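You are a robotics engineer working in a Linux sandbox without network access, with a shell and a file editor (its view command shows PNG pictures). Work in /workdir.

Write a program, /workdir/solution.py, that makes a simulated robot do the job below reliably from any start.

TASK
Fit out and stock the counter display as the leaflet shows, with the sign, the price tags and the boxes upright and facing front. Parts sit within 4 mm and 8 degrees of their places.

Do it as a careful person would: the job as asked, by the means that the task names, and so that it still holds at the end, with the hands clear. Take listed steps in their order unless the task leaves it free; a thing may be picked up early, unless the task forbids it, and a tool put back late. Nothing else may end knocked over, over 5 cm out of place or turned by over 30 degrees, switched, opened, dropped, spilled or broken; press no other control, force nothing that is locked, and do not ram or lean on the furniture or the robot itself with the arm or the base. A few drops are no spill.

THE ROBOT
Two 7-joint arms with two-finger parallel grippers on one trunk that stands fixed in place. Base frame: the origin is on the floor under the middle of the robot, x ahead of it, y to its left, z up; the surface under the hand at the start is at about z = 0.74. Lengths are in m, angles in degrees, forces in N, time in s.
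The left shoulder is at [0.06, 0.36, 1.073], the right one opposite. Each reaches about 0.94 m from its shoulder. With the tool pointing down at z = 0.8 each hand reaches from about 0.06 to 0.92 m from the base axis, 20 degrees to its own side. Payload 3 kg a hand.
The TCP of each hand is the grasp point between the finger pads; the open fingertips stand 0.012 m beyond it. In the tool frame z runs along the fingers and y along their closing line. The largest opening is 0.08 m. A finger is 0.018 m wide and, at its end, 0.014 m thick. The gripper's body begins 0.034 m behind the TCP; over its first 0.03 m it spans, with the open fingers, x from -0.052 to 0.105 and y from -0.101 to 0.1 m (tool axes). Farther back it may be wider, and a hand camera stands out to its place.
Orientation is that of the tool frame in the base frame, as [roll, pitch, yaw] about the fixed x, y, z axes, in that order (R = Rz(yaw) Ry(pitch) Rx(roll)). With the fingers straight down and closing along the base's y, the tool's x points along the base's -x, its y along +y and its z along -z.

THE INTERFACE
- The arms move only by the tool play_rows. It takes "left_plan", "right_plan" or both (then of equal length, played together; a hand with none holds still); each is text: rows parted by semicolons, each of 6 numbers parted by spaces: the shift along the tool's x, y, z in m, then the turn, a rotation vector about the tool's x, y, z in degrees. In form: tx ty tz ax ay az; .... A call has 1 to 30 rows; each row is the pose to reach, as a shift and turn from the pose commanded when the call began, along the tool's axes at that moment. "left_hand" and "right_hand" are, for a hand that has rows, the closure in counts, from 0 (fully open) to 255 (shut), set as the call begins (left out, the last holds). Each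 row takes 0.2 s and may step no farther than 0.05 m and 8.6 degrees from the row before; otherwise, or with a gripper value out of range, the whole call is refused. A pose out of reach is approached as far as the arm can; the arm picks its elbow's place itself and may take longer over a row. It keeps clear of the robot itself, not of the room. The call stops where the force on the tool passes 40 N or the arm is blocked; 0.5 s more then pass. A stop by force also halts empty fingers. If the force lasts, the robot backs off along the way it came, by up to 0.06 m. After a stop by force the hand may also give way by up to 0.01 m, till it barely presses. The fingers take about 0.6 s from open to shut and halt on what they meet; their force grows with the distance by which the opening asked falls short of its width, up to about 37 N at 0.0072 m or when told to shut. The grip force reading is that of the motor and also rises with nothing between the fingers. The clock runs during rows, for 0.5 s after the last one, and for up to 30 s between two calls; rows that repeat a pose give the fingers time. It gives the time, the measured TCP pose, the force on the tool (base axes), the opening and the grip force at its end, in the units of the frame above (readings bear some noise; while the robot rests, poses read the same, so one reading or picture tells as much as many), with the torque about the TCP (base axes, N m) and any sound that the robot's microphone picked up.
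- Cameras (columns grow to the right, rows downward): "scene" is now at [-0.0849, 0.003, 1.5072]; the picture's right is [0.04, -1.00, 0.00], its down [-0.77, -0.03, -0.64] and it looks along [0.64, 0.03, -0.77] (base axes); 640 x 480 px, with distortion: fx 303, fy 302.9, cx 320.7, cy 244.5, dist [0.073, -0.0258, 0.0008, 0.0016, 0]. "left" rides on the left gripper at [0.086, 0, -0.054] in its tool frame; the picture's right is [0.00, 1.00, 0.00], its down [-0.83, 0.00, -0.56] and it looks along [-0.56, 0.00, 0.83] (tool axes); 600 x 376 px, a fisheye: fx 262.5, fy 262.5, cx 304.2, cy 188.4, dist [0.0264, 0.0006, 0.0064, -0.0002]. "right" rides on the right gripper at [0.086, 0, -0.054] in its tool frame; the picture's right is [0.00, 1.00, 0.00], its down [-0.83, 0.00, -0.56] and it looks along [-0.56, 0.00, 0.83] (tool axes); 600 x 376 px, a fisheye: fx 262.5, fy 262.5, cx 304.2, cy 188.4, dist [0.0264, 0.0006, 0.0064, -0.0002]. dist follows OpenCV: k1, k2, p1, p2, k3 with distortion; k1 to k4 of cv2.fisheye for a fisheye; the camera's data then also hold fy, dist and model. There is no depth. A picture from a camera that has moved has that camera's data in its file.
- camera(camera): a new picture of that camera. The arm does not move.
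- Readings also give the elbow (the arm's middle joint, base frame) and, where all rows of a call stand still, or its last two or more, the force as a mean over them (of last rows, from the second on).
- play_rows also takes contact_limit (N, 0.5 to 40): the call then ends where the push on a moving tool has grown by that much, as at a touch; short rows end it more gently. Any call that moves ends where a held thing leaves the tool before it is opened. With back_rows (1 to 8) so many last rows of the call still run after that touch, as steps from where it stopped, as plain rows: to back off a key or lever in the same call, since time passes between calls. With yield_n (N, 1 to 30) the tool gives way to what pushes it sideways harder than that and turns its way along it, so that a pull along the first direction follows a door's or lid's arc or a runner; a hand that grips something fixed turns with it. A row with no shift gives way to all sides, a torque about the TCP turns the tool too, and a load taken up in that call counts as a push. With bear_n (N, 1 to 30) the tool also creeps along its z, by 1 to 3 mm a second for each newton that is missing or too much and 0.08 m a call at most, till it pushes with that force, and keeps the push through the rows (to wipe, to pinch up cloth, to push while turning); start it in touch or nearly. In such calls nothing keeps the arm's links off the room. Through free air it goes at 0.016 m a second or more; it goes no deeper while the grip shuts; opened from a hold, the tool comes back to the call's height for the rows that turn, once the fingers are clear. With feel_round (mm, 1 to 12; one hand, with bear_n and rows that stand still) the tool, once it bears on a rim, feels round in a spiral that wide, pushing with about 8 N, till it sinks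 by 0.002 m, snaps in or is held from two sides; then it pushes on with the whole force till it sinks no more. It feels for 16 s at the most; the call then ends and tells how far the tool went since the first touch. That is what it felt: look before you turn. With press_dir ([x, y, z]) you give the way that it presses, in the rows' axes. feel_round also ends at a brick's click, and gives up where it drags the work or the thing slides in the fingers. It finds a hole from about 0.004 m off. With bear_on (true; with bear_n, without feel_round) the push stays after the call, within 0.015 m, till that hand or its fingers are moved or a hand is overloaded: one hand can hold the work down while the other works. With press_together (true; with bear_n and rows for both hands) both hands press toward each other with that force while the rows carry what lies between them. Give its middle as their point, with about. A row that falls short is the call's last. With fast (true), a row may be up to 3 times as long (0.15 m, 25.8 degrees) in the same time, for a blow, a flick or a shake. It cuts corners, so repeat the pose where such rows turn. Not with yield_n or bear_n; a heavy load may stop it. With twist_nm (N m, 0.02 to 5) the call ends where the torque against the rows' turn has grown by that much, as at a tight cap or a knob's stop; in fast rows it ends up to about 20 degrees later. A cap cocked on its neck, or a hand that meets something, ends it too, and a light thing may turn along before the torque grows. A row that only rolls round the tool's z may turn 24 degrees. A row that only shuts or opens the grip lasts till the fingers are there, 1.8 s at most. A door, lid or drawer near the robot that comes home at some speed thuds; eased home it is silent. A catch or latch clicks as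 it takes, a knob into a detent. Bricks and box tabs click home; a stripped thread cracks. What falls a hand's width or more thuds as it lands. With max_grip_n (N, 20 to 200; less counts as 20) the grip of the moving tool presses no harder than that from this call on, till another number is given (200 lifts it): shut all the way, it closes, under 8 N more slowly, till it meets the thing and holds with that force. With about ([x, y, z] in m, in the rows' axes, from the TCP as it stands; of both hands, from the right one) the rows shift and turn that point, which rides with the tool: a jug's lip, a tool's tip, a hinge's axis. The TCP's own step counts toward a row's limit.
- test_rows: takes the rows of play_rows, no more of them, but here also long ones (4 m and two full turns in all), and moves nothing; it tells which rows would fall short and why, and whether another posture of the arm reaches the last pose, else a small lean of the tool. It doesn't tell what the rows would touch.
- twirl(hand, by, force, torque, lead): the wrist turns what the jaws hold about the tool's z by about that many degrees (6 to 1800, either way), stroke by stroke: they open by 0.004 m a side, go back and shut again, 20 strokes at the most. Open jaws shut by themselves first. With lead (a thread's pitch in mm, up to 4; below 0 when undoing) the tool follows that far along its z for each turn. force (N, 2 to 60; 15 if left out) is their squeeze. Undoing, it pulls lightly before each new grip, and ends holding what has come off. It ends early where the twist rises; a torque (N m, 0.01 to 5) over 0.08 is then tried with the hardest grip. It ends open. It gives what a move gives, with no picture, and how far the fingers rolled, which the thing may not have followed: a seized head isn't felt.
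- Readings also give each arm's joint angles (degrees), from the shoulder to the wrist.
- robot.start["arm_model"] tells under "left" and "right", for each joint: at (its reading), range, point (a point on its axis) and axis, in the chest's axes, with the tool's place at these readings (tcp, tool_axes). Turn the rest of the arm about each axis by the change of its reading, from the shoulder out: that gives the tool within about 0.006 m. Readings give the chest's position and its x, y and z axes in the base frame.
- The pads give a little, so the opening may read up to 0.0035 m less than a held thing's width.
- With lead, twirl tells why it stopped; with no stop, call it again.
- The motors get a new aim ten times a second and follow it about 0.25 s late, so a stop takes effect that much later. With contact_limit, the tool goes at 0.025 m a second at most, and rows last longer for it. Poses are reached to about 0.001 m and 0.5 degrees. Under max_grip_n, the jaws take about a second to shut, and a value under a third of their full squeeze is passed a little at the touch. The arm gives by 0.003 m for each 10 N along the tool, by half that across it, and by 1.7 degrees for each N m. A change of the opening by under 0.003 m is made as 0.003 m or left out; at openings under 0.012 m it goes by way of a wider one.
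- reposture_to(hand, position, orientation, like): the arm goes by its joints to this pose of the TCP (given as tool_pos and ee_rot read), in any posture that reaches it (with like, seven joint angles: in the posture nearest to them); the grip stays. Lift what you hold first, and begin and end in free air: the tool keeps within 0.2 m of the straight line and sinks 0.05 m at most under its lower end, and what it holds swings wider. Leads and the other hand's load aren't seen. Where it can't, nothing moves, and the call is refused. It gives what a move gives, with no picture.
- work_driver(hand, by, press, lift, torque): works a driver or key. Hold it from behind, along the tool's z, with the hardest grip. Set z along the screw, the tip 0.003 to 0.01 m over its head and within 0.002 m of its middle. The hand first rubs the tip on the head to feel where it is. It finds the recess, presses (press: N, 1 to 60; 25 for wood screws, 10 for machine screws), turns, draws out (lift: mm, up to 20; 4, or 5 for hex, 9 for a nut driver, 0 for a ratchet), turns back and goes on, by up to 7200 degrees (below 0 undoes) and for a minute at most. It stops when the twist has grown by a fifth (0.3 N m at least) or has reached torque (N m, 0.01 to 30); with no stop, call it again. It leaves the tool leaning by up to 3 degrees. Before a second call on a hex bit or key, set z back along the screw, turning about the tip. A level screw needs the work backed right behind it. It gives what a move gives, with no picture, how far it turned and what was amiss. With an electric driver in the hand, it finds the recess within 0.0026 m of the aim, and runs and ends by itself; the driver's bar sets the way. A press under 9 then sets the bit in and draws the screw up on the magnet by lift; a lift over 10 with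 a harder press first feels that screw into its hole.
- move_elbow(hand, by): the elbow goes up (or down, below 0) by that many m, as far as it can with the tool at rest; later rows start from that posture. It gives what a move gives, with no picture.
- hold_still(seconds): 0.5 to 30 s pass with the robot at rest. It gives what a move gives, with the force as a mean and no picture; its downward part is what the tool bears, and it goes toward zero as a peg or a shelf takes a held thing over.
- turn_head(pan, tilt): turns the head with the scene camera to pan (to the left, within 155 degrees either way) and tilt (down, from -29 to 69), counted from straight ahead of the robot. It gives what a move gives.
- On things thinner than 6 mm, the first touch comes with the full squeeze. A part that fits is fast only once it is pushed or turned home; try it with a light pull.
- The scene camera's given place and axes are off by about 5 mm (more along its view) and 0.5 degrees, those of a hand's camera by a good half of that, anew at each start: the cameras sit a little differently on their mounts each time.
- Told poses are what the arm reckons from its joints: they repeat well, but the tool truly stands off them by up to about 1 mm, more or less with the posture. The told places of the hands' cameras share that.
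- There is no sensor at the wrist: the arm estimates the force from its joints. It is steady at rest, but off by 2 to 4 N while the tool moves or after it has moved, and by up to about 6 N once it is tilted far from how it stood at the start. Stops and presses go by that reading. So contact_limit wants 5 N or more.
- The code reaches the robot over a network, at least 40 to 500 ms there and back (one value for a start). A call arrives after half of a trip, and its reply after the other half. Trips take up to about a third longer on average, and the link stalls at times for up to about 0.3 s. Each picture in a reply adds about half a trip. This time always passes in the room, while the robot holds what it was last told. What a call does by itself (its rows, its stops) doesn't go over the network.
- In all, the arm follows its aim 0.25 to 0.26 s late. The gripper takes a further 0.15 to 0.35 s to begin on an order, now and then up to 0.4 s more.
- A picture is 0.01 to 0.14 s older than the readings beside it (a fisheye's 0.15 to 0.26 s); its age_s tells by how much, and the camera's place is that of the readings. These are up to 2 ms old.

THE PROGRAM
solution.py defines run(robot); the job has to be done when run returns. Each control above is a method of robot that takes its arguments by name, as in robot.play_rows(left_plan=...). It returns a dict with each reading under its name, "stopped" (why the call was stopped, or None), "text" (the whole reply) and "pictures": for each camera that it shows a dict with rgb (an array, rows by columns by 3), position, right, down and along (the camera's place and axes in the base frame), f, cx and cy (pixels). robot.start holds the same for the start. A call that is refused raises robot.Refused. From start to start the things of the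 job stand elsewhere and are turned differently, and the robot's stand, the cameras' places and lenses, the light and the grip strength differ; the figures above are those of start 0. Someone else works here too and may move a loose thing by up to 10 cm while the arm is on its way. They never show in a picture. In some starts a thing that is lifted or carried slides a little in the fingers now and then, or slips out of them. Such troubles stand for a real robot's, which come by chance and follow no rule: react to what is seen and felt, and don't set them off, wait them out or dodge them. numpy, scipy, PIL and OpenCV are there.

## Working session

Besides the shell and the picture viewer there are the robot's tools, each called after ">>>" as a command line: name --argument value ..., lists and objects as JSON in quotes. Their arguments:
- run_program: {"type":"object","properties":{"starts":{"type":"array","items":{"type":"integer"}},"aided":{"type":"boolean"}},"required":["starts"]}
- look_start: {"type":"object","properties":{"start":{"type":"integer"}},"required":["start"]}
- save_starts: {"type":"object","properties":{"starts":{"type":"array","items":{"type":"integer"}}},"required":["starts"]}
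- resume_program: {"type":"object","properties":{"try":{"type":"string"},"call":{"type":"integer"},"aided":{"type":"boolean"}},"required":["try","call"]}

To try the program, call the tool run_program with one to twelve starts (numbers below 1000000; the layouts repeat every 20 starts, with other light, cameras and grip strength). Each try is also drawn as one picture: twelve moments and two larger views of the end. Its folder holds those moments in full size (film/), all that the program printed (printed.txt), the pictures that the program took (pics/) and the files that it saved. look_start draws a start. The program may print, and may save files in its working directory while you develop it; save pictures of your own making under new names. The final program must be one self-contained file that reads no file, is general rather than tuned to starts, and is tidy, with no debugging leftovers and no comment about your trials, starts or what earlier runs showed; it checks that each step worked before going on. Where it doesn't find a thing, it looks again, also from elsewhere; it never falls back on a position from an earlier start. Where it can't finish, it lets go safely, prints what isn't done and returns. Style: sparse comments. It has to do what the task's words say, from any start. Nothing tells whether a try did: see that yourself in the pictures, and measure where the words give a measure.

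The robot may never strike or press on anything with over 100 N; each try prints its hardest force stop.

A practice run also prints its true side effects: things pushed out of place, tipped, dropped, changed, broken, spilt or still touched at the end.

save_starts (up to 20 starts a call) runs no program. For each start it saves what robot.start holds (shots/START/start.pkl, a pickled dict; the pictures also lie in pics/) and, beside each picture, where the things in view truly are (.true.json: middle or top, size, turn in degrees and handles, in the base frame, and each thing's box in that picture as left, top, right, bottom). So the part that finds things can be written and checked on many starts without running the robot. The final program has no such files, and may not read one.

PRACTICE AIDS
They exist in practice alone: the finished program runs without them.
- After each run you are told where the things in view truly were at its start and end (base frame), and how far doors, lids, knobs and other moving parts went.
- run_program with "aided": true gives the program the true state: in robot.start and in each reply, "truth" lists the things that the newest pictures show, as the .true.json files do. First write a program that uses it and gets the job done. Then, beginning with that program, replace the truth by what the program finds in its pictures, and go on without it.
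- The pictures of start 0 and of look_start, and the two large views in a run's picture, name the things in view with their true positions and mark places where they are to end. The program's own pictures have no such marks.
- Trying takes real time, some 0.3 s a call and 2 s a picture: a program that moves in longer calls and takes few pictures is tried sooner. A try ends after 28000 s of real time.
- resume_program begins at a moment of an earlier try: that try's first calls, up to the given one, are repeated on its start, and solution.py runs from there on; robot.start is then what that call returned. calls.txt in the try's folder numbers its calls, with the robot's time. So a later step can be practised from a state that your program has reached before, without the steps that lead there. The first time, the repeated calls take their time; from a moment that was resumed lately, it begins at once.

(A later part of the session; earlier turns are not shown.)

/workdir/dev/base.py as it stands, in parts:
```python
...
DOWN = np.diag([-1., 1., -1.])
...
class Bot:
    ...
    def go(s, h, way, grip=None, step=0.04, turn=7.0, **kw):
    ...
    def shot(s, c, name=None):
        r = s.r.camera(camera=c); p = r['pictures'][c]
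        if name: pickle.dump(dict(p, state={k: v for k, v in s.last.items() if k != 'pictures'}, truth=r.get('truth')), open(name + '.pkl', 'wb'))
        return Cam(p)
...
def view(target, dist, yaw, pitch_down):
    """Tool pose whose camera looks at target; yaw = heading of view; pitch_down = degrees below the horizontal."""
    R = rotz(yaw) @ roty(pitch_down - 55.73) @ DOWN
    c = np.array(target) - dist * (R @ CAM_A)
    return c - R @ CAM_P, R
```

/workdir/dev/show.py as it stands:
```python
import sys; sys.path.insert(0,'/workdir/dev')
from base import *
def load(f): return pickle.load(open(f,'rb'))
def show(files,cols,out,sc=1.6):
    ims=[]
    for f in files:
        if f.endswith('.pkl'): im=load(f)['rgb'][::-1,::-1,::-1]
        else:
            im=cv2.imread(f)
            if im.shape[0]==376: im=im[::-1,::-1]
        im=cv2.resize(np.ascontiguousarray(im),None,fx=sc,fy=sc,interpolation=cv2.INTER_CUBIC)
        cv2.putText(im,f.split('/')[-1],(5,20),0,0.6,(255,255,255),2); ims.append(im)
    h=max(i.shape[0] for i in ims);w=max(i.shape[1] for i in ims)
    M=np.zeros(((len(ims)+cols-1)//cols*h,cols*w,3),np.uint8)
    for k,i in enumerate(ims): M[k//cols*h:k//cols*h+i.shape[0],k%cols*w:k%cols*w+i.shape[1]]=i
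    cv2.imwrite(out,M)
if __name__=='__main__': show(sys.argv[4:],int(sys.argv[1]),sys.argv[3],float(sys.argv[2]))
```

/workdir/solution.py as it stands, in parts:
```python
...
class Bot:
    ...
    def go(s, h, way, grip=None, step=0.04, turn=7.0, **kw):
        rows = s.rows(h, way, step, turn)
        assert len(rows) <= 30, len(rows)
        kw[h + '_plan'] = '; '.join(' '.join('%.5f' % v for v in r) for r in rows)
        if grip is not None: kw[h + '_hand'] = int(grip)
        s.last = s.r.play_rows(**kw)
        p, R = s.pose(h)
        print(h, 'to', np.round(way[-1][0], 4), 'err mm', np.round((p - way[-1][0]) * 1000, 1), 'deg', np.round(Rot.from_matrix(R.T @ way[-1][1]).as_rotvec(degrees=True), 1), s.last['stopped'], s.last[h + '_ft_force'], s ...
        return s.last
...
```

```bash
cd /workdir; grep -A3 -E "PUSH" runs/006_start13/printed.txt | cut -c1-250;  grep -E "PROBE" runs/006_start13/printed.txt | cut -c1-250
```

```text
PUSH [-204.75286606   44.47689107  109.5       ] t: 63.9
left_tool_pos: [0.6327, 0.2448, 0.8495]
left_ee_rot: [-180.0, 0.0, -177.2]
left_ft_force: [-0.6, -2.6, 2.8]
PROBE tip [-214.8   45.2  127.2] stopped in row 6 (left hand): the force on the tool changed by as much as was asked; the commanded pose now lies on the row's line, as far along as the tool got [-0.3, -0.9, 0.6]
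PROBE finger 12.0 [-206.8   45.3  127. ] stopped in row 6 (left hand): the force on the tool changed by as much as was asked; the commanded pose now lies on the row's line, as far along as the tool got [0.2, -0.7, 0.8]
PROBE finger 14.5 [-204.1   45.3  125.7] stopped in row 7 (left hand): the force on the tool changed by as much as was asked; the commanded pose now lies on the row's line, as far along as the tool got [1.0, -0.9, -0.3]
PROBE finger 16.0 [-201.8   45.6  105.9] stopped in row 17 (left hand): the force on the tool changed by as much as was asked; the commanded pose now lies on the row's line, as far along as the tool got [-1.8, -0.5, -0.8]
PROBE finger 18.0 [-199.9   45.3  103.5] stopped in row 18 (left hand): the force on the tool changed by as much as was asked; the commanded pose now lies on the row's line, as far along as the tool got [-0.4, 1.3, 0.8]
PROBE finger 20.0 [-197.4   44.3   98.5] stopped in row 19 (left hand): the force on the tool changed by as much as was asked; the commanded pose now lies on the row's line, as far along as the tool got [1.1, -3.3, 0.8]
PROBE finger 23.0 [-195.4   45.3   97.2] None [-0.1, -0.9, 2.3]
PROBE side 8.0 [-210.1   45.1  127. ] stopped in row 7 (left hand): the force on the tool changed by as much as was asked; the commanded pose now lies on the row's line, as far along as the tool got [-0.1, 0.3, 0.9]
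PROBE side 10.0 [-208.    45.2   98.8] stopped in row 20 (left hand): the force on the tool changed by as much as was asked; the commanded pose now lies on the row's line, as far along as the tool got [0.2, -0.7, 0.4]
PROBE side 12.0 [-206.2   45.1   98.3] None [-0.2, 1.8, 0.7]
```

```bash
cd /workdir; cat dev/base.py > solution.py; cat >> solution.py <<'E'

def run(robot):
    import builtins
    b = Bot(robot)
    pickle.dump({k:v for k,v in robot.start.items() if k!='pictures'},open('start.pkl','wb'))
    TT=robot.start['truth']
    T = {t['name']: t for t in TT}
    d = T['counter display']; c = np.array(d['centre']); c[2] = 0.74
    b.go('right', [((0.32,-0.62,1.15), DOWN)])
    b.go('left', [((0.32,0.62,1.15), DOWN)])
    b.shot('scene','scene')
    def look(h, t, dist, yaw, pd, name):
        b.go(h, [view(t, dist, yaw, pd)], step=0.048, turn=8.3)
        b.shot(h, name)
    bx=np.mean([t['centre'] for t in TT if t['name']=='mini cling film box'],0)
    sv=np.mean([t['centre'] for t in TT if t['name']=='mini cling film roll'],0)
    rd=np.array(T['snack bag roll']['centre'])+[0,-0.088,0]
    s = np.array(T['header sign']['centre'])
    L,R='left','right'
    look(L, sv, 0.33, 0, 70,'silver')
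    look(L, bx, 0.33, 0, 65,'boxes')
    look(L, bx+[0.26,-0.02,0.1], 0.33, 0, 30,'leaflet')
    look(L, c+[0,0,0.05], 0.33, 20, 60,'dl0')
    look(L, c+[0,0,0.05], 0.30, -45, 70,'dl1')
    look(L, c+[0,0,0.05], 0.30, -110, 55,'dl2')
    look(L, s+[-0.03,0,-0.04], 0.33, 0, 62,'rackl')
    b.go('left', [((0.32,0.62,1.15), DOWN)])
    look(R, rd, 0.33, 0, 70,'red')
    look(R, rd+[0.22,0,0], 0.33, 0, 65,'green')
    look(R, c+[0,0,0.05], 0.33, -20, 60,'dr0')
    look(R, c+[0,0,0.05], 0.30, 45, 60,'dr1')
    look(R, c+[0,0,0.05], 0.30, 100, 55,'dr2')
    look(R, s+[-0.03,0,-0.04], 0.33, 0, 62,'rackr')
    r=robot.test_rows(right_plan='0 0 0.01 0 0 0; -0.7 0 0.01 0 0 0; 0 0 0 0 0 170; 0 0 0 0 0 0')
    pickle.dump(r,open('test.pkl','wb'))
    r=robot.reposture_to(hand='right',position=[0.32,-0.62,1.15],orientation=[180,0,180],like=[-45,-20,0,130,0,70,-45])
    pickle.dump(r,open('repost.pkl','wb'))
E
```

```text
(no output)
```

>>> run_program --starts '[20]' --aided true

```text
start 20: the program ran to its end; ended at 49 s after 32 calls; force stops 0; side effects: none; picture: runs/007_start20/film.png
truly, at the start (base frame, m): counter display middle [0.699, -0.027, 0.797], turned 1.0 degrees; white price tag middle [0.353, -0.029, 0.779], turned -93.0 degrees; red price tag middle [0.366, 0.19, 0.779], turned -93.0 degrees; yellow price tag middle [0.347, -0.139, 0.779], turned -93.0 degrees; green price tag middle [0.359, 0.08, 0.779], turned -93.0 degrees; shelf divider middle [0.424, 0.197, 0.784], turned -93.0 degrees; shelf divider middle [0.404, -0.153, 0.784], turned -93.0 degrees; header sign middle [0.414, 0.022, 0.825], turned -93.0 degrees; mini cling film roll middle [0.412, 0.369, 0.767], turned 2.0 degrees; mini cling film roll middle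 [0.413, 0.457, 0.767], turned -2.0 degrees; mini cling film roll middle [0.413, 0.545, 0.767], turned 1.0 degrees; mini cling film box middle [0.637, 0.348, 0.766], turned 1.0 degrees; mini cling film box middle [0.638, 0.423, 0.766], turned -1.0 degrees; mini cling film box middle [0.638, 0.498, 0.766], turned 0.0 degrees; mini cling film box middle [0.638, 0.573, 0.766], turned -2.0 degrees; snack bag roll middle [0.418, -0.309, 0.767], turned -177.0 degrees
truly, at the end (base frame, m): counter display middle [0.699, -0.027, 0.797], turned 1.0 degrees; white price tag middle [0.353, -0.029, 0.779], turned -93.0 degrees; red price tag middle [0.366, 0.19, 0.779], turned -93.0 degrees; yellow price tag middle [0.347, -0.139, 0.779], turned -93.0 degrees; green price tag middle [0.359, 0.08, 0.779], turned -93.0 degrees; shelf divider middle [0.424, 0.197, 0.784], turned -93.0 degrees; shelf divider middle [0.404, -0.153, 0.784], turned -93.0 degrees; header sign middle [0.414, 0.022, 0.825], turned -93.0 degrees; mini cling film roll middle [0.412, 0.369, 0.767], turned 2.0 degrees; mini cling film roll middle [0.413, 0.457, 0.767], turned -2.0 degrees; mini cling film roll middle [0.413, 0.545, 0.767], turned 1.0 degrees; mini cling film box middle [0.637, 0.348, 0.766], turned 1.0 degrees; mini cling film box middle [0.638, 0.423, 0.766], turned -1.0 degrees; mini cling film box middle [0.638, 0.498, 0.766], turned 0.0 degrees; mini cling film box middle [0.638, 0.573, 0.766], turned -2.0 degrees; snack bag roll middle [0.418, -0.309, 0.767], turned -177.0 degrees
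 0.32 -0.62  1.15] err mm [-0.6  0.2 -0.3] deg [0.2 0.1 0. ] None [1.3, -0.4, 0.8] [-11.6, -39.6, -26.7, 139.6, -16.8, 77.5, -29.0] 0.0799 t 3.2
left to [0.32 0.62 1.15] err mm [-1.   0.1  0.8] deg [-0.2  0.1  0.1] None [0.5, -0.8, 0.6] [-10.7, -39.9, -27.4, 139.5, -17.3, 77.7, -28.5] 0.0799 t 6.2
left to [0.3699 0.457  1.0036] err mm [ 0.2  1.  -0.4] deg [ 0.2  0.2 -0.3] None [0.1, -0.6, -0.2] [-0.7, -27.3, -14.6, 153.7, -10.8, 67.0, -7.8] 0.0799 t 8.8
left to [0.5745 0.4605 0.9979] err mm [ 0.4  0.2 -2. ] deg [ 0.3 -0.6  0.3] None [-0.2, 0.3, 0.9] [3.1, 6.2, -13.8, 120.7, -0.7, 62.9, -10.1] 0.0799 t 10.7
left to [0.7129 0.4405 1.0197] err mm [-0.6  0.6  1.5] deg [-0.1  0.2 -0. ] None [1.7, -0.7, -0.2] [2.3, 12.4, -9.5, 119.4, 12.8, 23.0, -17.1] 0.0799 t 12.6
left to [ 0.6208 -0.0555  1.0155] err mm [ 0.6 -0.   0.8] deg [-0.2  0.2 -0.2] None [-0.3, 1.5, 0.8] [33.9, 30.9, 2.2, 82.4, 2.6, 68.9, 54.7] 0.0799 t 16.4
left to [ 0.676  -0.004   0.9984] err mm [-0.9 -0.8 -0.4] deg [-0.  -0.   0.2] None [0.5, 0.2, -1.3] [26.8, 47.0, 8.6, 56.7, -9.1, 90.7, -10.4] 0.0799 t 19.5
left to [0.7282 0.0532 0.9828] err mm [0.5 0.8 0.6] deg [-0.2  0.1 -0.3] None [0.2, -2.2, 0.4] [11.9, 40.2, 17.8, 74.2, -11.5, 67.5, -80.1] 0.0799 t 22.2
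left to [0.3087 0.022  1.0133] err mm [-0.9 -2.5 -1.6] deg [-0.   0.5  0.3] None [2.3, -0.8, -0.4] [26.6, -17.1, 25.3, 144.0, 14.2, 56.1, 42.5] 0.0799 t 25.8
left to [0.32 0.62 1.15] err mm [ 1.2  0.1 -0.8] deg [-0.4 -0.1 -0.1] None [-1.8, -1.1, 0.4] [-0.1, -43.4, -34.9, 138.7, -23.1, 80.2, -22.9] 0.0799 t 29.8
right to [ 0.3752 -0.397   1.0036] err mm [-0.6 -0.7  0.8] deg [-0.2 -0.1 -0.2] None [1.6, -0.6, 2.8] [1.6, -28.0, -7.5, 154.6, -5.1, 67.6, -1.9] 0.0799 t 32.4
right to [ 0.5747 -0.397   0.9989] err mm [ 0.9  0.4 -0.1] deg [ 0.3 -0.   0.4] None [2.5, -2.0, 2.1] [3.4, 4.5, -7.5, 122.5, 0.3, 62.4, -4.6] 0.0799 t 34.3
right to [0.6208 0.0015 1.0155] err mm [ 1.1  0.  -1.1] deg [-0.2 -0.1 -0.4] None [1.1, -2.0, 1.3] [26.4, 25.6, 6.7, 91.1, 0.5, 66.3, 52.7] 0.0799 t 36.9
right to [ 0.6508 -0.0752  0.9896] err mm [-0.3 -0.1  0. ] deg [-0.3  0.4  0.4] None [0.8, -1.4, 0.9] [15.2, 25.4, 12.8, 95.5, -7.8, 63.5, -14.8] 0.0799 t 39.3
right to [ 0.7138 -0.1111  0.9828] err mm [0.3 0.7 0.2] deg [ 0.3 -0.1 -0.5] None [-0.9, -0.6, -0.5] [5.0, 33.1, 19.9, 86.5, -11.3, 62.6, -72.5] 0.0799 t 42.2
right to [0.3087 0.022  1.0133] err mm [-0.9 -1.7 -1.8] deg [-0.   0.4 -0. ] None [1.0, -2.6, 1.3] [24.0, -11.6, 30.8, 138.4, 13.0, 55.8, 46.4] 0.0799 t 45.6
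```

```bash
cd /workdir; python3 -c "
import pickle
r=pickle.load(open('runs/007_start20/test.pkl','rb')); print({k:v for k,v in r.items() if k not in('truth',)})
r=pickle.load(open('runs/007_start20/repost.pkl','rb')); print(r['text'])
"; python3 dev/show.py 3 1 tmp/a.png runs/007_start20/{silver,boxes,leaflet,dl0,dl1,dl2,rackl,red,dr2}.pkl
```

```text
{'stopped': None, 'text': 'right hand would fall short: row 2, 3, 4 (row 2: the arm is stretched; short by 0.263 m and 0.0 degrees; another posture of the arm reaches the last pose)', 'right hand would fall short': 'row 2, 3, 4 (row 2: the arm is stretched; short by 0.263 m and 0.0 degrees; another posture of the arm reaches the last pose)', 'pictures': {}}
t: 49.0
left_tool_pos: [0.3211, 0.62, 1.1494]
left_ee_rot: [-179.9, -0.1, 179.9]
left_ft_force: [0.8, -0.8, -0.3]
left_torque: [0.03, 0.02, -0.07]
left_opening: 0.0799
left_grasp_force: 0.0
left_joint angles: [-0.3, -43.5, -34.6, 138.9, -23.3, 80.1, -22.7]
left_elbow: [-0.1079, 0.4061, 1.3489]
right_tool_pos: [0.3196, -0.6197, 1.1503]
right_ee_rot: [-180.0, -0.1, 179.9]
right_ft_force: [0.9, -0.6, 0.9]
right_torque: [0.39, 0.17, 0.2]
right_opening: 0.0799
right_grasp_force: 0.0
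right_joint angles: [-45.8, -34.8, 0.7, 140.2, 0.3, 74.8, -45.2]
right_elbow: [-0.0181, -0.279, 1.3801]
chest position: [-0.0, -0.0001, 1.073]
chest axes: [[1.0, -0.0001, 0.0], [0.0001, 1.0, 0.0], [0.0, 0.0, 1.0]]
head pan, tilt: [4.1, 50.9]
```

View /workdir/tmp/a.png

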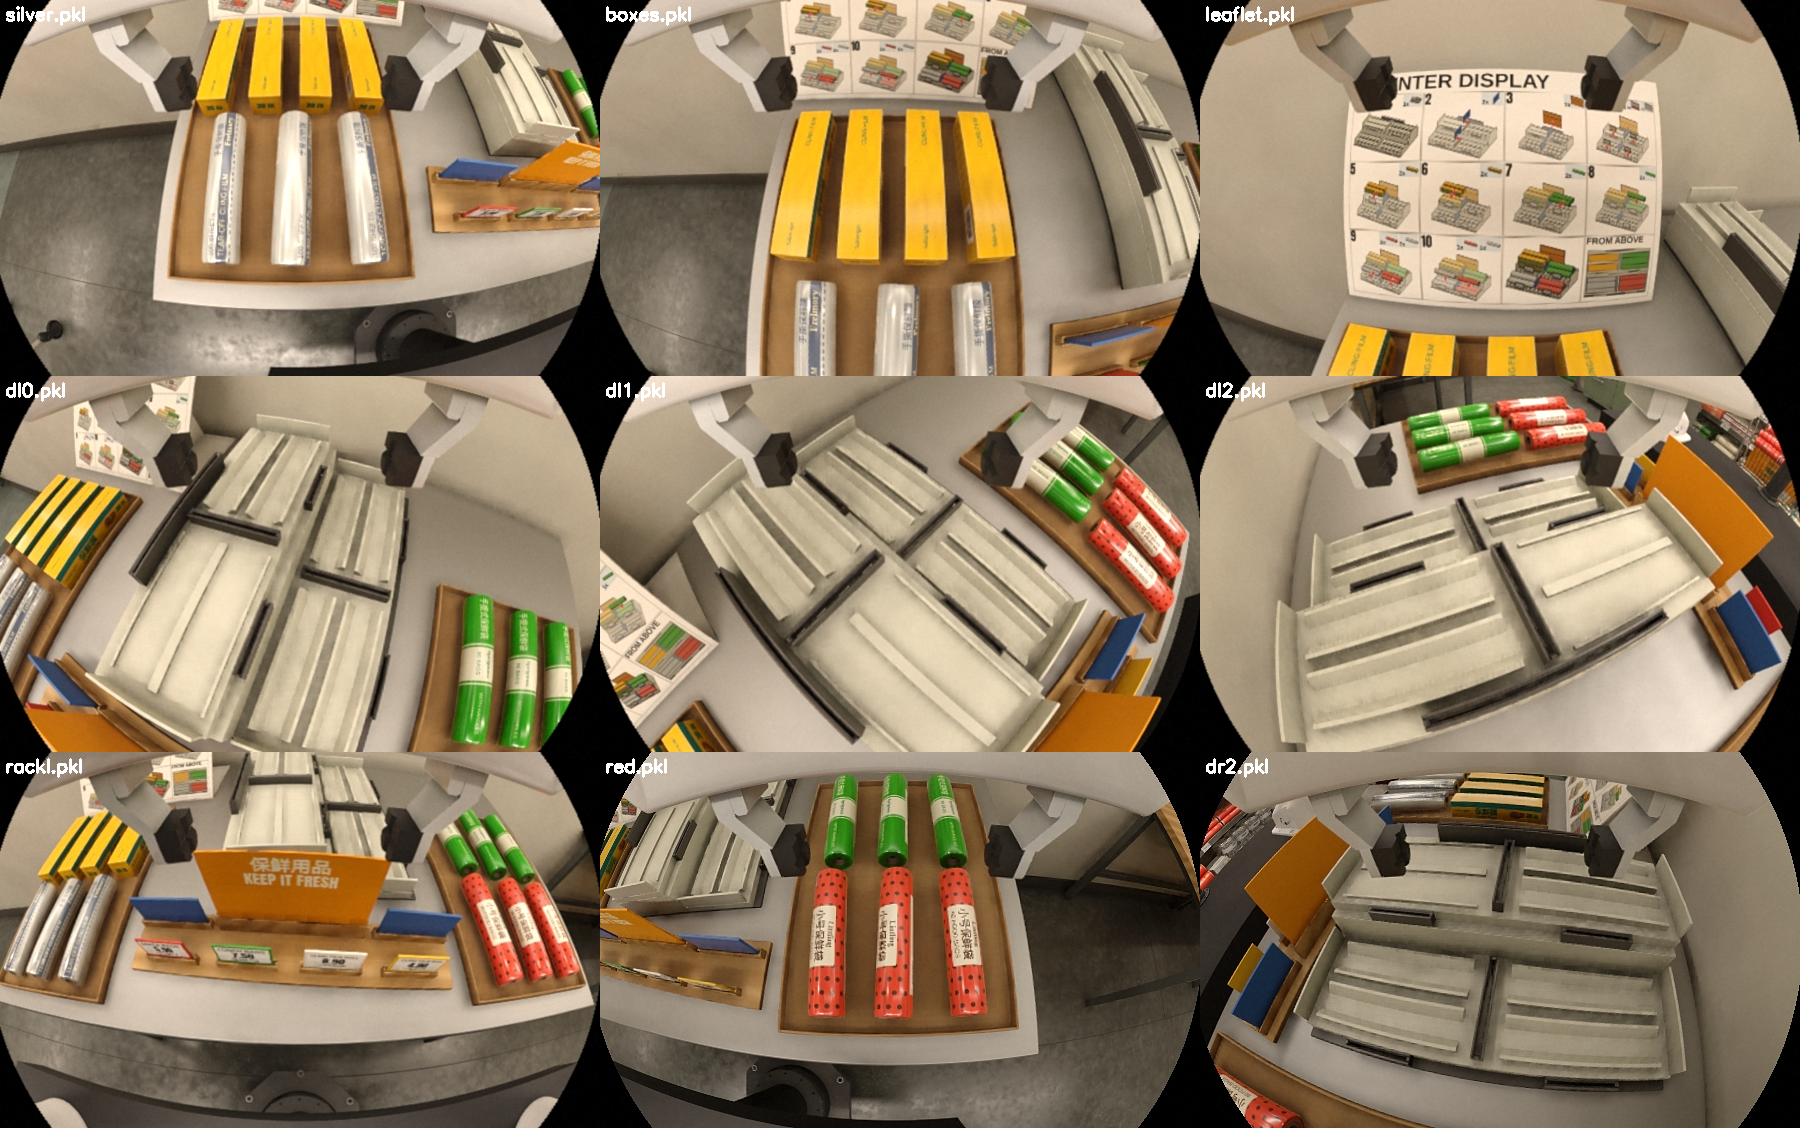

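```bash
cd /workdir; sed -i "s/^        print(h, 'to'/        if s.last['stopped']: print(h, 'to'/" solution.py; sed -i '/test_rows\|test.pkl\|reposture_to\|repost.pkl/d' solution.py; tail -4 solution.py
```

```text
    look(R, c+[0,0,0.05], 0.33, -20, 60,'dr0')
    look(R, c+[0,0,0.05], 0.30, 45, 60,'dr1')
    look(R, c+[0,0,0.05], 0.30, 100, 55,'dr2')
    look(R, s+[-0.03,0,-0.04], 0.33, 0, 62,'rackr')
```

>>> run_program --starts '[21,22,23,24,25,26,27,28,29,30]' --aided true

```text
start 21: the program ran to its end; ended at 54 s after 30 calls; force stops 0; side effects: none; picture: runs/008_start21/film.png
truly, at the start (base frame, m): counter display middle [0.605, 0.03, 0.797], turned -95.0 degrees; white price tag middle [0.304, -0.023, 0.779], turned -92.0 degrees; red price tag middle [0.313, 0.196, 0.779], turned -92.0 degrees; yellow price tag middle [0.3, -0.133, 0.779], turned -92.0 degrees; green price tag middle [0.309, 0.086, 0.779], turned -92.0 degrees; shelf divider middle [0.371, 0.204, 0.784], turned -92.0 degrees; shelf divider middle [0.357, -0.146, 0.784], turned -92.0 degrees; header sign middle [0.364, 0.029, 0.825], turned -92.0 degrees; mini cling film roll middle [0.432, 0.363, 0.767], turned 2.0 degrees; mini cling film roll middle [0.432, 0.451, 0.767], turned -2.0 degrees; mini cling film roll middle [0.432, 0.539, 0.767], turned 1.0 degrees; mini cling film box middle [0.657, 0.343, 0.766], turned 1.0 degrees; mini cling film box middle [0.657, 0.418, 0.766], turned -1.0 degrees; mini cling film box middle [0.657, 0.493, 0.766], turned 0.0 degrees; mini cling film box middle [0.657, 0.568, 0.766], turned -2.0 degrees; snack bag roll middle [0.513, -0.305, 0.767], turned -176.0 degrees
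truly, at the end (base frame, m): counter display middle [0.605, 0.03, 0.797], turned -95.0 degrees; white price tag middle [0.304, -0.023, 0.779], turned -92.0 degrees; red price tag middle [0.313, 0.196, 0.779], turned -92.0 degrees; yellow price tag middle [0.3, -0.133, 0.779], turned -92.0 degrees; green price tag middle [0.309, 0.086, 0.779], turned -92.0 degrees; shelf divider middle [0.371, 0.204, 0.784], turned -92.0 degrees; shelf divider middle [0.357, -0.146, 0.784], turned -92.0 degrees; header sign middle [0.364, 0.029, 0.825], turned -92.0 degrees; mini cling film roll middle [0.432, 0.363, 0.767], turned 2.0 degrees; mini cling film roll middle [0.432, 0.451, 0.767], turned -2.0 degrees; mini cling film roll middle [0.432, 0.539, 0.767], turned 1.0 degrees; mini cling film box middle [0.657, 0.343, 0.766], turned 1.0 degrees; mini cling film box middle [0.657, 0.418, 0.766], turned -1.0 degrees; mini cling film box middle [0.657, 0.493, 0.766], turned 0.0 degrees; mini cling film box middle [0.657, 0.568, 0.766], turned -2.0 degrees; snack bag roll middle [0.513, -0.305, 0.767], turned -176.0 degrees

start 22: the program ran to its end; ended at 49 s after 30 calls; force stops 0; side effects: none; picture: runs/008_start22/film.png
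truly, at the start (base frame, m): counter display middle [0.611, 0.172, 0.797], turned -91.0 degrees; white price tag middle [0.335, 0.139, 0.779], turned -91.0 degrees; red price tag middle [0.339, 0.359, 0.779], turned -91.0 degrees; yellow price tag middle [0.333, 0.029, 0.779], turned -91.0 degrees; green price tag middle [0.337, 0.249, 0.779], turned -91.0 degrees; shelf divider middle [0.398, 0.368, 0.784], turned -91.0 degrees; shelf divider middle [0.391, 0.018, 0.784], turned -91.0 degrees; header sign middle [0.394, 0.193, 0.825], turned -91.0 degrees; mini cling film roll middle [0.437, 0.518, 0.767], turned 2.0 degrees; mini cling film roll middle [0.437, 0.606, 0.767], turned -2.0 degrees; mini cling film roll middle [0.436, 0.694, 0.767], turned 1.0 degrees; mini cling film box middle [0.662, 0.499, 0.766], turned 1.0 degrees; mini cling film box middle [0.662, 0.574, 0.766], turned -1.0 degrees; mini cling film box middle [0.661, 0.649, 0.766], turned 1.0 degrees; mini cling film box middle [0.661, 0.724, 0.766], turned -1.0 degrees; snack bag roll middle [0.459, -0.159, 0.767], turned -179.0 degrees
truly, at the end (base frame, m): counter display middle [0.611, 0.172, 0.797], turned -91.0 degrees; white price tag middle [0.335, 0.139, 0.779], turned -91.0 degrees; red price tag middle [0.339, 0.359, 0.779], turned -91.0 degrees; yellow price tag middle [0.333, 0.029, 0.779], turned -91.0 degrees; green price tag middle [0.337, 0.249, 0.779], turned -91.0 degrees; shelf divider middle [0.398, 0.368, 0.784], turned -91.0 degrees; shelf divider middle [0.391, 0.018, 0.784], turned -91.0 degrees; header sign middle [0.394, 0.193, 0.825], turned -91.0 degrees; mini cling film roll middle [0.437, 0.518, 0.767], turned 2.0 degrees; mini cling film roll middle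 [0.437, 0.606, 0.767], turned -2.0 degrees; mini cling film roll middle [0.436, 0.694, 0.767], turned 1.0 degrees; mini cling film box middle [0.662, 0.499, 0.766], turned 1.0 degrees; mini cling film box middle [0.662, 0.574, 0.766], turned -1.0 degrees; mini cling film box middle [0.661, 0.649, 0.766], turned 1.0 degrees; mini cling film box middle [0.661, 0.724, 0.766], turned -1.0 degrees; snack bag roll middle [0.459, -0.159, 0.767], turned -179.0 degrees

start 23: the program ran to its end; ended at 44 s after 30 calls; force stops 0; side effects: none; picture: runs/008_start23/film.png
truly, at the start (base frame, m): counter display middle [0.675, 0.076, 0.797], turned -90.0 degrees; white price tag middle [0.371, 0.005, 0.779], turned -94.0 degrees; red price tag middle [0.385, 0.224, 0.779], turned -94.0 degrees; yellow price tag middle [0.364, -0.105, 0.779], turned -94.0 degrees; green price tag middle [0.378, 0.115, 0.779], turned -94.0 degrees; shelf divider middle [0.444, 0.231, 0.784], turned -94.0 degrees; shelf divider middle [0.421, -0.119, 0.784], turned -94.0 degrees; header sign middle [0.432, 0.056, 0.825], turned -94.0 degrees; mini cling film roll middle [0.47, 0.404, 0.767], turned 6.0 degrees; mini cling film roll middle [0.465, 0.492, 0.767], turned 2.0 degrees; mini cling film roll middle [0.459, 0.58, 0.767], turned 5.0 degrees; mini cling film box middle [0.696, 0.398, 0.766], turned 5.0 degrees; mini cling film box middle [0.691, 0.473, 0.766], turned 3.0 degrees; mini cling film box middle [0.687, 0.548, 0.766], turned 4.0 degrees; mini cling film box middle [0.682, 0.623, 0.766], turned 2.0 degrees; snack bag roll middle [0.529, -0.272, 0.767], turned -178.0 degrees
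truly, at the end (base frame, m): counter display middle [0.675, 0.076, 0.797], turned -90.0 degrees; white price tag middle [0.371, 0.005, 0.779], turned -94.0 degrees; red price tag middle [0.385, 0.224, 0.779], turned -94.0 degrees; yellow price tag middle [0.364, -0.105, 0.779], turned -94.0 degrees; green price tag middle [0.378, 0.115, 0.779], turned -94.0 degrees; shelf divider middle [0.444, 0.231, 0.784], turned -94.0 degrees; shelf divider middle [0.421, -0.119, 0.784], turned -94.0 degrees; header sign middle [0.432, 0.056, 0.825], turned -94.0 degrees; mini cling film roll middle [0.47, 0.404, 0.767], turned 6.0 degrees; mini cling film roll middle [0.465, 0.492, 0.767], turned 2.0 degrees; mini cling film roll middle [0.459, 0.58, 0.767], turned 5.0 degrees; mini cling film box middle [0.696, 0.398, 0.766], turned 5.0 degrees; mini cling film box middle [0.691, 0.473, 0.766], turned 3.0 degrees; mini cling film box middle [0.687, 0.548, 0.766], turned 4.0 degrees; mini cling film box middle [0.682, 0.623, 0.766], turned 2.0 degrees; snack bag roll middle [0.529, -0.272, 0.767], turned -178.0 degrees

start 24: the program ran to its end; ended at 54 s after 30 calls; force stops 0; side effects: none; picture: runs/008_start24/film.png
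truly, at the start (base frame, m): counter display middle [0.58, 0.059, 0.797], turned -90.0 degrees; white price tag middle [0.314, 0.021, 0.779], turned -88.0 degrees; red price tag middle [0.305, 0.241, 0.779], turned -88.0 degrees; yellow price tag middle [0.319, -0.089, 0.779], turned -88.0 degrees; green price tag middle [0.31, 0.131, 0.779], turned -88.0 degrees; shelf divider middle [0.363, 0.254, 0.784], turned -88.0 degrees; shelf divider middle [0.377, -0.096, 0.784], turned -88.0 degrees; header sign middle [0.37, 0.079, 0.825], turned -88.0 degrees; mini cling film roll middle [0.41, 0.409, 0.767], turned 4.0 degrees; mini cling film roll middle [0.407, 0.497, 0.767], turned 0.0 degrees; mini cling film roll middle [0.404, 0.585, 0.767], turned 3.0 degrees; mini cling film box middle [0.636, 0.397, 0.766], turned 3.0 degrees; mini cling film box middle [0.633, 0.472, 0.766], turned 1.0 degrees; mini cling film box middle [0.631, 0.547, 0.766], turned 3.0 degrees; mini cling film box middle [0.628, 0.622, 0.766], turned 1.0 degrees; snack bag roll middle [0.4, -0.257, 0.767], turned -177.0 degrees
truly, at the end (base frame, m): counter display middle [0.58, 0.059, 0.797], turned -90.0 degrees; white price tag middle [0.314, 0.021, 0.779], turned -88.0 degrees; red price tag middle [0.305, 0.241, 0.779], turned -88.0 degrees; yellow price tag middle [0.319, -0.089, 0.779], turned -88.0 degrees; green price tag middle [0.31, 0.131, 0.779], turned -88.0 degrees; shelf divider middle [0.363, 0.254, 0.784], turned -88.0 degrees; shelf divider middle [0.377, -0.096, 0.784], turned -88.0 degrees; header sign middle [0.37, 0.079, 0.825], turned -88.0 degrees; mini cling film roll middle [0.41, 0.409, 0.767], turned 4.0 degrees; mini cling film roll middle [0.407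, 0.497, 0.767], turned 0.0 degrees; mini cling film roll middle [0.404, 0.585, 0.767], turned 3.0 degrees; mini cling film box middle [0.636, 0.397, 0.766], turned 3.0 degrees; mini cling film box middle [0.633, 0.472, 0.766], turned 1.0 degrees; mini cling film box middle [0.631, 0.547, 0.766], turned 3.0 degrees; mini cling film box middle [0.628, 0.622, 0.766], turned 1.0 degrees; snack bag roll middle [0.4, -0.257, 0.767], turned -177.0 degrees

start 25: the program ran to its end; ended at 43 s after 30 calls; force stops 0; side effects: none; picture: runs/008_start25/film.png
truly, at the start (base frame, m): counter display middle [0.577, 0.054, 0.797], turned -91.0 degrees; white price tag middle [0.316, -0.004, 0.779], turned -88.0 degrees; red price tag middle [0.309, 0.216, 0.779], turned -88.0 degrees; yellow price tag middle [0.319, -0.114, 0.779], turned -88.0 degrees; green price tag middle [0.312, 0.106, 0.779], turned -88.0 degrees; shelf divider middle [0.367, 0.228, 0.784], turned -88.0 degrees; shelf divider middle [0.378, -0.122, 0.784], turned -88.0 degrees; header sign middle [0.372, 0.053, 0.825], turned -88.0 degrees; mini cling film roll middle [0.414, 0.41, 0.767], turned 0.0 degrees; mini cling film roll middle [0.417, 0.498, 0.767], turned -4.0 degrees; mini cling film roll middle [0.42, 0.586, 0.767], turned -1.0 degrees; mini cling film box middle [0.639, 0.382, 0.766], turned -1.0 degrees; mini cling film box middle [0.641, 0.457, 0.766], turned -3.0 degrees; mini cling film box middle [0.643, 0.532, 0.766], turned -1.0 degrees; mini cling film box middle [0.646, 0.607, 0.766], turned -3.0 degrees; snack bag roll middle [0.452, -0.283, 0.767], turned -178.0 degrees
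truly, at the end (base frame, m): counter display middle [0.577, 0.054, 0.797], turned -91.0 degrees; white price tag middle [0.316, -0.004, 0.779], turned -88.0 degrees; red price tag middle [0.309, 0.216, 0.779], turned -88.0 degrees; yellow price tag middle [0.319, -0.114, 0.779], turned -88.0 degrees; green price tag middle [0.312, 0.106, 0.779], turned -88.0 degrees; shelf divider middle [0.367, 0.228, 0.784], turned -88.0 degrees; shelf divider middle [0.378, -0.122, 0.784], turned -88.0 degrees; header sign middle [0.372, 0.053, 0.825], turned -88.0 degrees; mini cling film roll middle [0.414, 0.41, 0.767], turned 0.0 degrees; mini cling film roll middle [0.417, 0.498, 0.767], turned -4.0 degrees; mini cling film roll middle [0.42, 0.586, 0.767], turned -1.0 degrees; mini cling film box middle [0.639, 0.382, 0.766], turned -1.0 degrees; mini cling film box middle [0.641, 0.457, 0.766], turned -3.0 degrees; mini cling film box middle [0.643, 0.532, 0.766], turned -1.0 degrees; mini cling film box middle [0.646, 0.607, 0.766], turned -3.0 degrees; snack bag roll middle [0.452, -0.283, 0.767], turned -178.0 degrees

start 26: the program ran to its end; ended at 54 s after 30 calls; force stops 0; side effects: none; picture: runs/008_start26/film.png
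truly, at the start (base frame, m): counter display middle [0.584, 0.145, 0.797], turned -91.0 degrees; white price tag middle [0.314, 0.073, 0.779], turned -90.0 degrees; red price tag middle [0.314, 0.293, 0.779], turned -90.0 degrees; yellow price tag middle [0.314, -0.037, 0.779], turned -90.0 degrees; green price tag middle [0.314, 0.183, 0.779], turned -90.0 degrees; shelf divider middle [0.372, 0.303, 0.784], turned -90.0 degrees; shelf divider middle [0.372, -0.047, 0.784], turned -90.0 degrees; header sign middle [0.372, 0.128, 0.825], turned -90.0 degrees; mini cling film roll middle [0.412, 0.467, 0.767], turned 0.0 degrees; mini cling film roll middle [0.415, 0.555, 0.767], turned -4.0 degrees; mini cling film roll middle [0.417, 0.643, 0.767], turned -1.0 degrees; mini cling film box middle [0.637, 0.44, 0.766], turned -1.0 degrees; mini cling film box middle [0.639, 0.515, 0.766], turned -3.0 degrees; mini cling film box middle [0.641, 0.59, 0.766], turned -1.0 degrees; mini cling film box middle [0.643, 0.665, 0.766], turned -3.0 degrees; snack bag roll middle [0.428, -0.205, 0.767], turned 178.0 degrees
truly, at the end (base frame, m): counter display middle [0.584, 0.145, 0.797], turned -91.0 degrees; white price tag middle [0.314, 0.073, 0.779], turned -90.0 degrees; red price tag middle [0.314, 0.293, 0.779], turned -90.0 degrees; yellow price tag middle [0.314, -0.037, 0.779], turned -90.0 degrees; green price tag middle [0.314, 0.183, 0.779], turned -90.0 degrees; shelf divider middle [0.372, 0.303, 0.784], turned -90.0 degrees; shelf divider middle [0.372, -0.047, 0.784], turned -90.0 degrees; header sign middle [0.372, 0.128, 0.825], turned -90.0 degrees; mini cling film roll middle [0.412, 0.467, 0.767], turned 0.0 degrees; mini cling film roll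 middle [0.415, 0.555, 0.767], turned -4.0 degrees; mini cling film roll middle [0.417, 0.643, 0.767], turned -1.0 degrees; mini cling film box middle [0.637, 0.44, 0.766], turned -1.0 degrees; mini cling film box middle [0.639, 0.515, 0.766], turned -3.0 degrees; mini cling film box middle [0.641, 0.59, 0.766], turned -1.0 degrees; mini cling film box middle [0.643, 0.665, 0.766], turned -3.0 degrees; snack bag roll middle [0.428, -0.205, 0.767], turned 178.0 degrees

start 27: the program ran to its end; ended at 53 s after 30 calls; force stops 0; side effects: none; picture: runs/008_start27/film.png
truly, at the start (base frame, m): counter display middle [0.741, 0.135, 0.797], turned 2.0 degrees; white price tag middle [0.305, 0.07, 0.779], turned -89.0 degrees; red price tag middle [0.302, 0.29, 0.779], turned -89.0 degrees; yellow price tag middle [0.306, -0.04, 0.779], turned -89.0 degrees; green price tag middle [0.303, 0.18, 0.779], turned -89.0 degrees; shelf divider middle [0.36, 0.301, 0.784], turned -89.0 degrees; shelf divider middle [0.364, -0.049, 0.784], turned -89.0 degrees; header sign middle [0.362, 0.126, 0.825], turned -89.0 degrees; mini cling film roll middle [0.401, 0.456, 0.767], turned 1.0 degrees; mini cling film roll middle [0.403, 0.544, 0.767], turned -3.0 degrees; mini cling film roll middle [0.405, 0.632, 0.767], turned 0.0 degrees; mini cling film box middle [0.626, 0.43, 0.766], turned 0.0 degrees; mini cling film box middle [0.627, 0.505, 0.766], turned -2.0 degrees; mini cling film box middle [0.629, 0.58, 0.766], turned -1.0 degrees; mini cling film box middle [0.631, 0.655, 0.766], turned -3.0 degrees; snack bag roll middle [0.467, -0.212, 0.767], turned -177.0 degrees
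truly, at the end (base frame, m): counter display middle [0.741, 0.135, 0.797], turned 2.0 degrees; white price tag middle [0.305, 0.07, 0.779], turned -89.0 degrees; red price tag middle [0.302, 0.29, 0.779], turned -89.0 degrees; yellow price tag middle [0.306, -0.04, 0.779], turned -89.0 degrees; green price tag middle [0.303, 0.18, 0.779], turned -89.0 degrees; shelf divider middle [0.36, 0.301, 0.784], turned -89.0 degrees; shelf divider middle [0.364, -0.049, 0.784], turned -89.0 degrees; header sign middle [0.362, 0.126, 0.825], turned -89.0 degrees; mini cling film roll middle [0.401, 0.456, 0.767], turned 1.0 degrees; mini cling film roll middle [0.403, 0.544, 0.767], turned -3.0 degrees; mini cling film roll middle [0.405, 0.632, 0.767], turned 0.0 degrees; mini cling film box middle [0.626, 0.43, 0.766], turned 0.0 degrees; mini cling film box middle [0.627, 0.505, 0.766], turned -2.0 degrees; mini cling film box middle [0.629, 0.58, 0.766], turned -1.0 degrees; mini cling film box middle [0.631, 0.655, 0.766], turned -3.0 degrees; snack bag roll middle [0.467, -0.212, 0.767], turned -177.0 degrees

start 28: the program ran to its end; ended at 42 s after 30 calls; force stops 0; side effects: none; picture: runs/008_start28/film.png
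truly, at the start (base frame, m): counter display middle [0.723, 0.112, 0.797], turned -8.0 degrees; white price tag middle [0.355, 0.069, 0.779], turned -91.0 degrees; red price tag middle [0.358, 0.289, 0.779], turned -91.0 degrees; yellow price tag middle [0.353, -0.041, 0.779], turned -91.0 degrees; green price tag middle [0.356, 0.179, 0.779], turned -91.0 degrees; shelf divider middle [0.416, 0.298, 0.784], turned -91.0 degrees; shelf divider middle [0.411, -0.052, 0.784], turned -91.0 degrees; header sign middle [0.414, 0.123, 0.825], turned -91.0 degrees; mini cling film roll middle [0.43, 0.453, 0.767], turned 4.0 degrees; mini cling film roll middle [0.426, 0.54, 0.767], turned 0.0 degrees; mini cling film roll middle [0.422, 0.628, 0.767], turned 3.0 degrees; mini cling film box middle [0.655, 0.442, 0.766], turned 3.0 degrees; mini cling film box middle [0.652, 0.517, 0.766], turned 1.0 degrees; mini cling film box middle [0.649, 0.592, 0.766], turned 3.0 degrees; mini cling film box middle [0.645, 0.667, 0.766], turned 1.0 degrees; snack bag roll middle [0.416, -0.204, 0.767], turned -180.0 degrees
truly, at the end (base frame, m): counter display middle [0.723, 0.112, 0.797], turned -8.0 degrees; white price tag middle [0.355, 0.069, 0.779], turned -91.0 degrees; red price tag middle [0.358, 0.289, 0.779], turned -91.0 degrees; yellow price tag middle [0.353, -0.041, 0.779], turned -91.0 degrees; green price tag middle [0.356, 0.179, 0.779], turned -91.0 degrees; shelf divider middle [0.416, 0.298, 0.784], turned -91.0 degrees; shelf divider middle [0.411, -0.052, 0.784], turned -91.0 degrees; header sign middle [0.414, 0.123, 0.825], turned -91.0 degrees; mini cling film roll middle [0.43, 0.453, 0.767], turned 4.0 degrees; mini cling film roll middle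 [0.426, 0.54, 0.767], turned 0.0 degrees; mini cling film roll middle [0.422, 0.628, 0.767], turned 3.0 degrees; mini cling film box middle [0.655, 0.442, 0.766], turned 3.0 degrees; mini cling film box middle [0.652, 0.517, 0.766], turned 1.0 degrees; mini cling film box middle [0.649, 0.592, 0.766], turned 3.0 degrees; mini cling film box middle [0.645, 0.667, 0.766], turned 1.0 degrees; snack bag roll middle [0.416, -0.204, 0.767], turned -180.0 degrees

start 29: the program ran to its end; ended at 48 s after 30 calls; force stops 0; side effects: none; picture: runs/008_start29/film.png
truly, at the start (base frame, m): counter display middle [0.631, 0.111, 0.797], turned -90.0 degrees; white price tag middle [0.367, 0.069, 0.779], turned -90.0 degrees; red price tag middle [0.368, 0.289, 0.779], turned -90.0 degrees; yellow price tag middle [0.367, -0.041, 0.779], turned -90.0 degrees; green price tag middle [0.368, 0.179, 0.779], turned -90.0 degrees; shelf divider middle [0.426, 0.299, 0.784], turned -90.0 degrees; shelf divider middle [0.425, -0.051, 0.784], turned -90.0 degrees; header sign middle [0.425, 0.124, 0.825], turned -90.0 degrees; mini cling film roll middle [0.463, 0.45, 0.767], turned 3.0 degrees; mini cling film roll middle [0.462, 0.538, 0.767], turned -1.0 degrees; mini cling film roll middle [0.46, 0.626, 0.767], turned 2.0 degrees; mini cling film box middle [0.689, 0.434, 0.766], turned 2.0 degrees; mini cling film box middle [0.687, 0.509, 0.766], turned 0.0 degrees; mini cling film box middle [0.686, 0.584, 0.766], turned 2.0 degrees; mini cling film box middle [0.685, 0.659, 0.766], turned 0.0 degrees; snack bag roll middle [0.499, -0.198, 0.767], turned -178.0 degrees
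truly, at the end (base frame, m): counter display middle [0.631, 0.111, 0.797], turned -90.0 degrees; white price tag middle [0.367, 0.069, 0.779], turned -90.0 degrees; red price tag middle [0.368, 0.289, 0.779], turned -90.0 degrees; yellow price tag middle [0.367, -0.041, 0.779], turned -90.0 degrees; green price tag middle [0.368, 0.179, 0.779], turned -90.0 degrees; shelf divider middle [0.426, 0.299, 0.784], turned -90.0 degrees; shelf divider middle [0.425, -0.051, 0.784], turned -90.0 degrees; header sign middle [0.425, 0.124, 0.825], turned -90.0 degrees; mini cling film roll middle [0.463, 0.45, 0.767], turned 3.0 degrees; mini cling film roll middle [0.462, 0.538, 0.767], turned -1.0 degrees; mini cling film roll middle [0.46, 0.626, 0.767], turned 2.0 degrees; mini cling film box middle [0.689, 0.434, 0.766], turned 2.0 degrees; mini cling film box middle [0.687, 0.509, 0.766], turned 0.0 degrees; mini cling film box middle [0.686, 0.584, 0.766], turned 2.0 degrees; mini cling film box middle [0.685, 0.659, 0.766], turned 0.0 degrees; snack bag roll middle [0.499, -0.198, 0.767], turned -178.0 degrees

start 30: the program ran to its end; ended at 42 s after 30 calls; force stops 0; side effects: none; picture: runs/008_start30/film.png
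truly, at the start (base frame, m): counter display middle [0.613, 0.019, 0.797], turned -93.0 degrees; white price tag middle [0.327, -0.028, 0.779], turned -90.0 degrees; red price tag middle [0.329, 0.192, 0.779], turned -90.0 degrees; yellow price tag middle [0.327, -0.138, 0.779], turned -90.0 degrees; green price tag middle [0.328, 0.082, 0.779], turned -90.0 degrees; shelf divider middle [0.387, 0.201, 0.784], turned -90.0 degrees; shelf divider middle [0.385, -0.149, 0.784], turned -90.0 degrees; header sign middle [0.386, 0.026, 0.825], turned -90.0 degrees; mini cling film roll middle [0.4, 0.379, 0.767], turned 0.0 degrees; mini cling film roll middle [0.403, 0.467, 0.767], turned -4.0 degrees; mini cling film roll middle [0.406, 0.555, 0.767], turned -1.0 degrees; mini cling film box middle [0.624, 0.351, 0.766], turned -1.0 degrees; mini cling film box middle [0.627, 0.426, 0.766], turned -3.0 degrees; mini cling film box middle [0.63, 0.501, 0.766], turned -1.0 degrees; mini cling film box middle [0.632, 0.576, 0.766], turned -3.0 degrees; snack bag roll middle [0.5, -0.33, 0.767], turned -177.0 degrees
truly, at the end (base frame, m): counter display middle [0.613, 0.019, 0.797], turned -93.0 degrees; white price tag middle [0.327, -0.028, 0.779], turned -90.0 degrees; red price tag middle [0.329, 0.192, 0.779], turned -90.0 degrees; yellow price tag middle [0.327, -0.138, 0.779], turned -90.0 degrees; green price tag middle [0.328, 0.082, 0.779], turned -90.0 degrees; shelf divider middle [0.387, 0.201, 0.784], turned -90.0 degrees; shelf divider middle [0.385, -0.149, 0.784], turned -90.0 degrees; header sign middle [0.386, 0.026, 0.825], turned -90.0 degrees; mini cling film roll middle [0.4, 0.379, 0.767], turned 0.0 degrees; mini cling film roll middle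 [0.403, 0.467, 0.767], turned -4.0 degrees; mini cling film roll middle [0.406, 0.555, 0.767], turned -1.0 degrees; mini cling film box middle [0.624, 0.351, 0.766], turned -1.0 degrees; mini cling film box middle [0.627, 0.426, 0.766], turned -3.0 degrees; mini cling film box middle [0.63, 0.501, 0.766], turned -1.0 degrees; mini cling film box middle [0.632, 0.576, 0.766], turned -3.0 degrees; snack bag roll middle [0.5, -0.33, 0.767], turned -177.0 degrees
```

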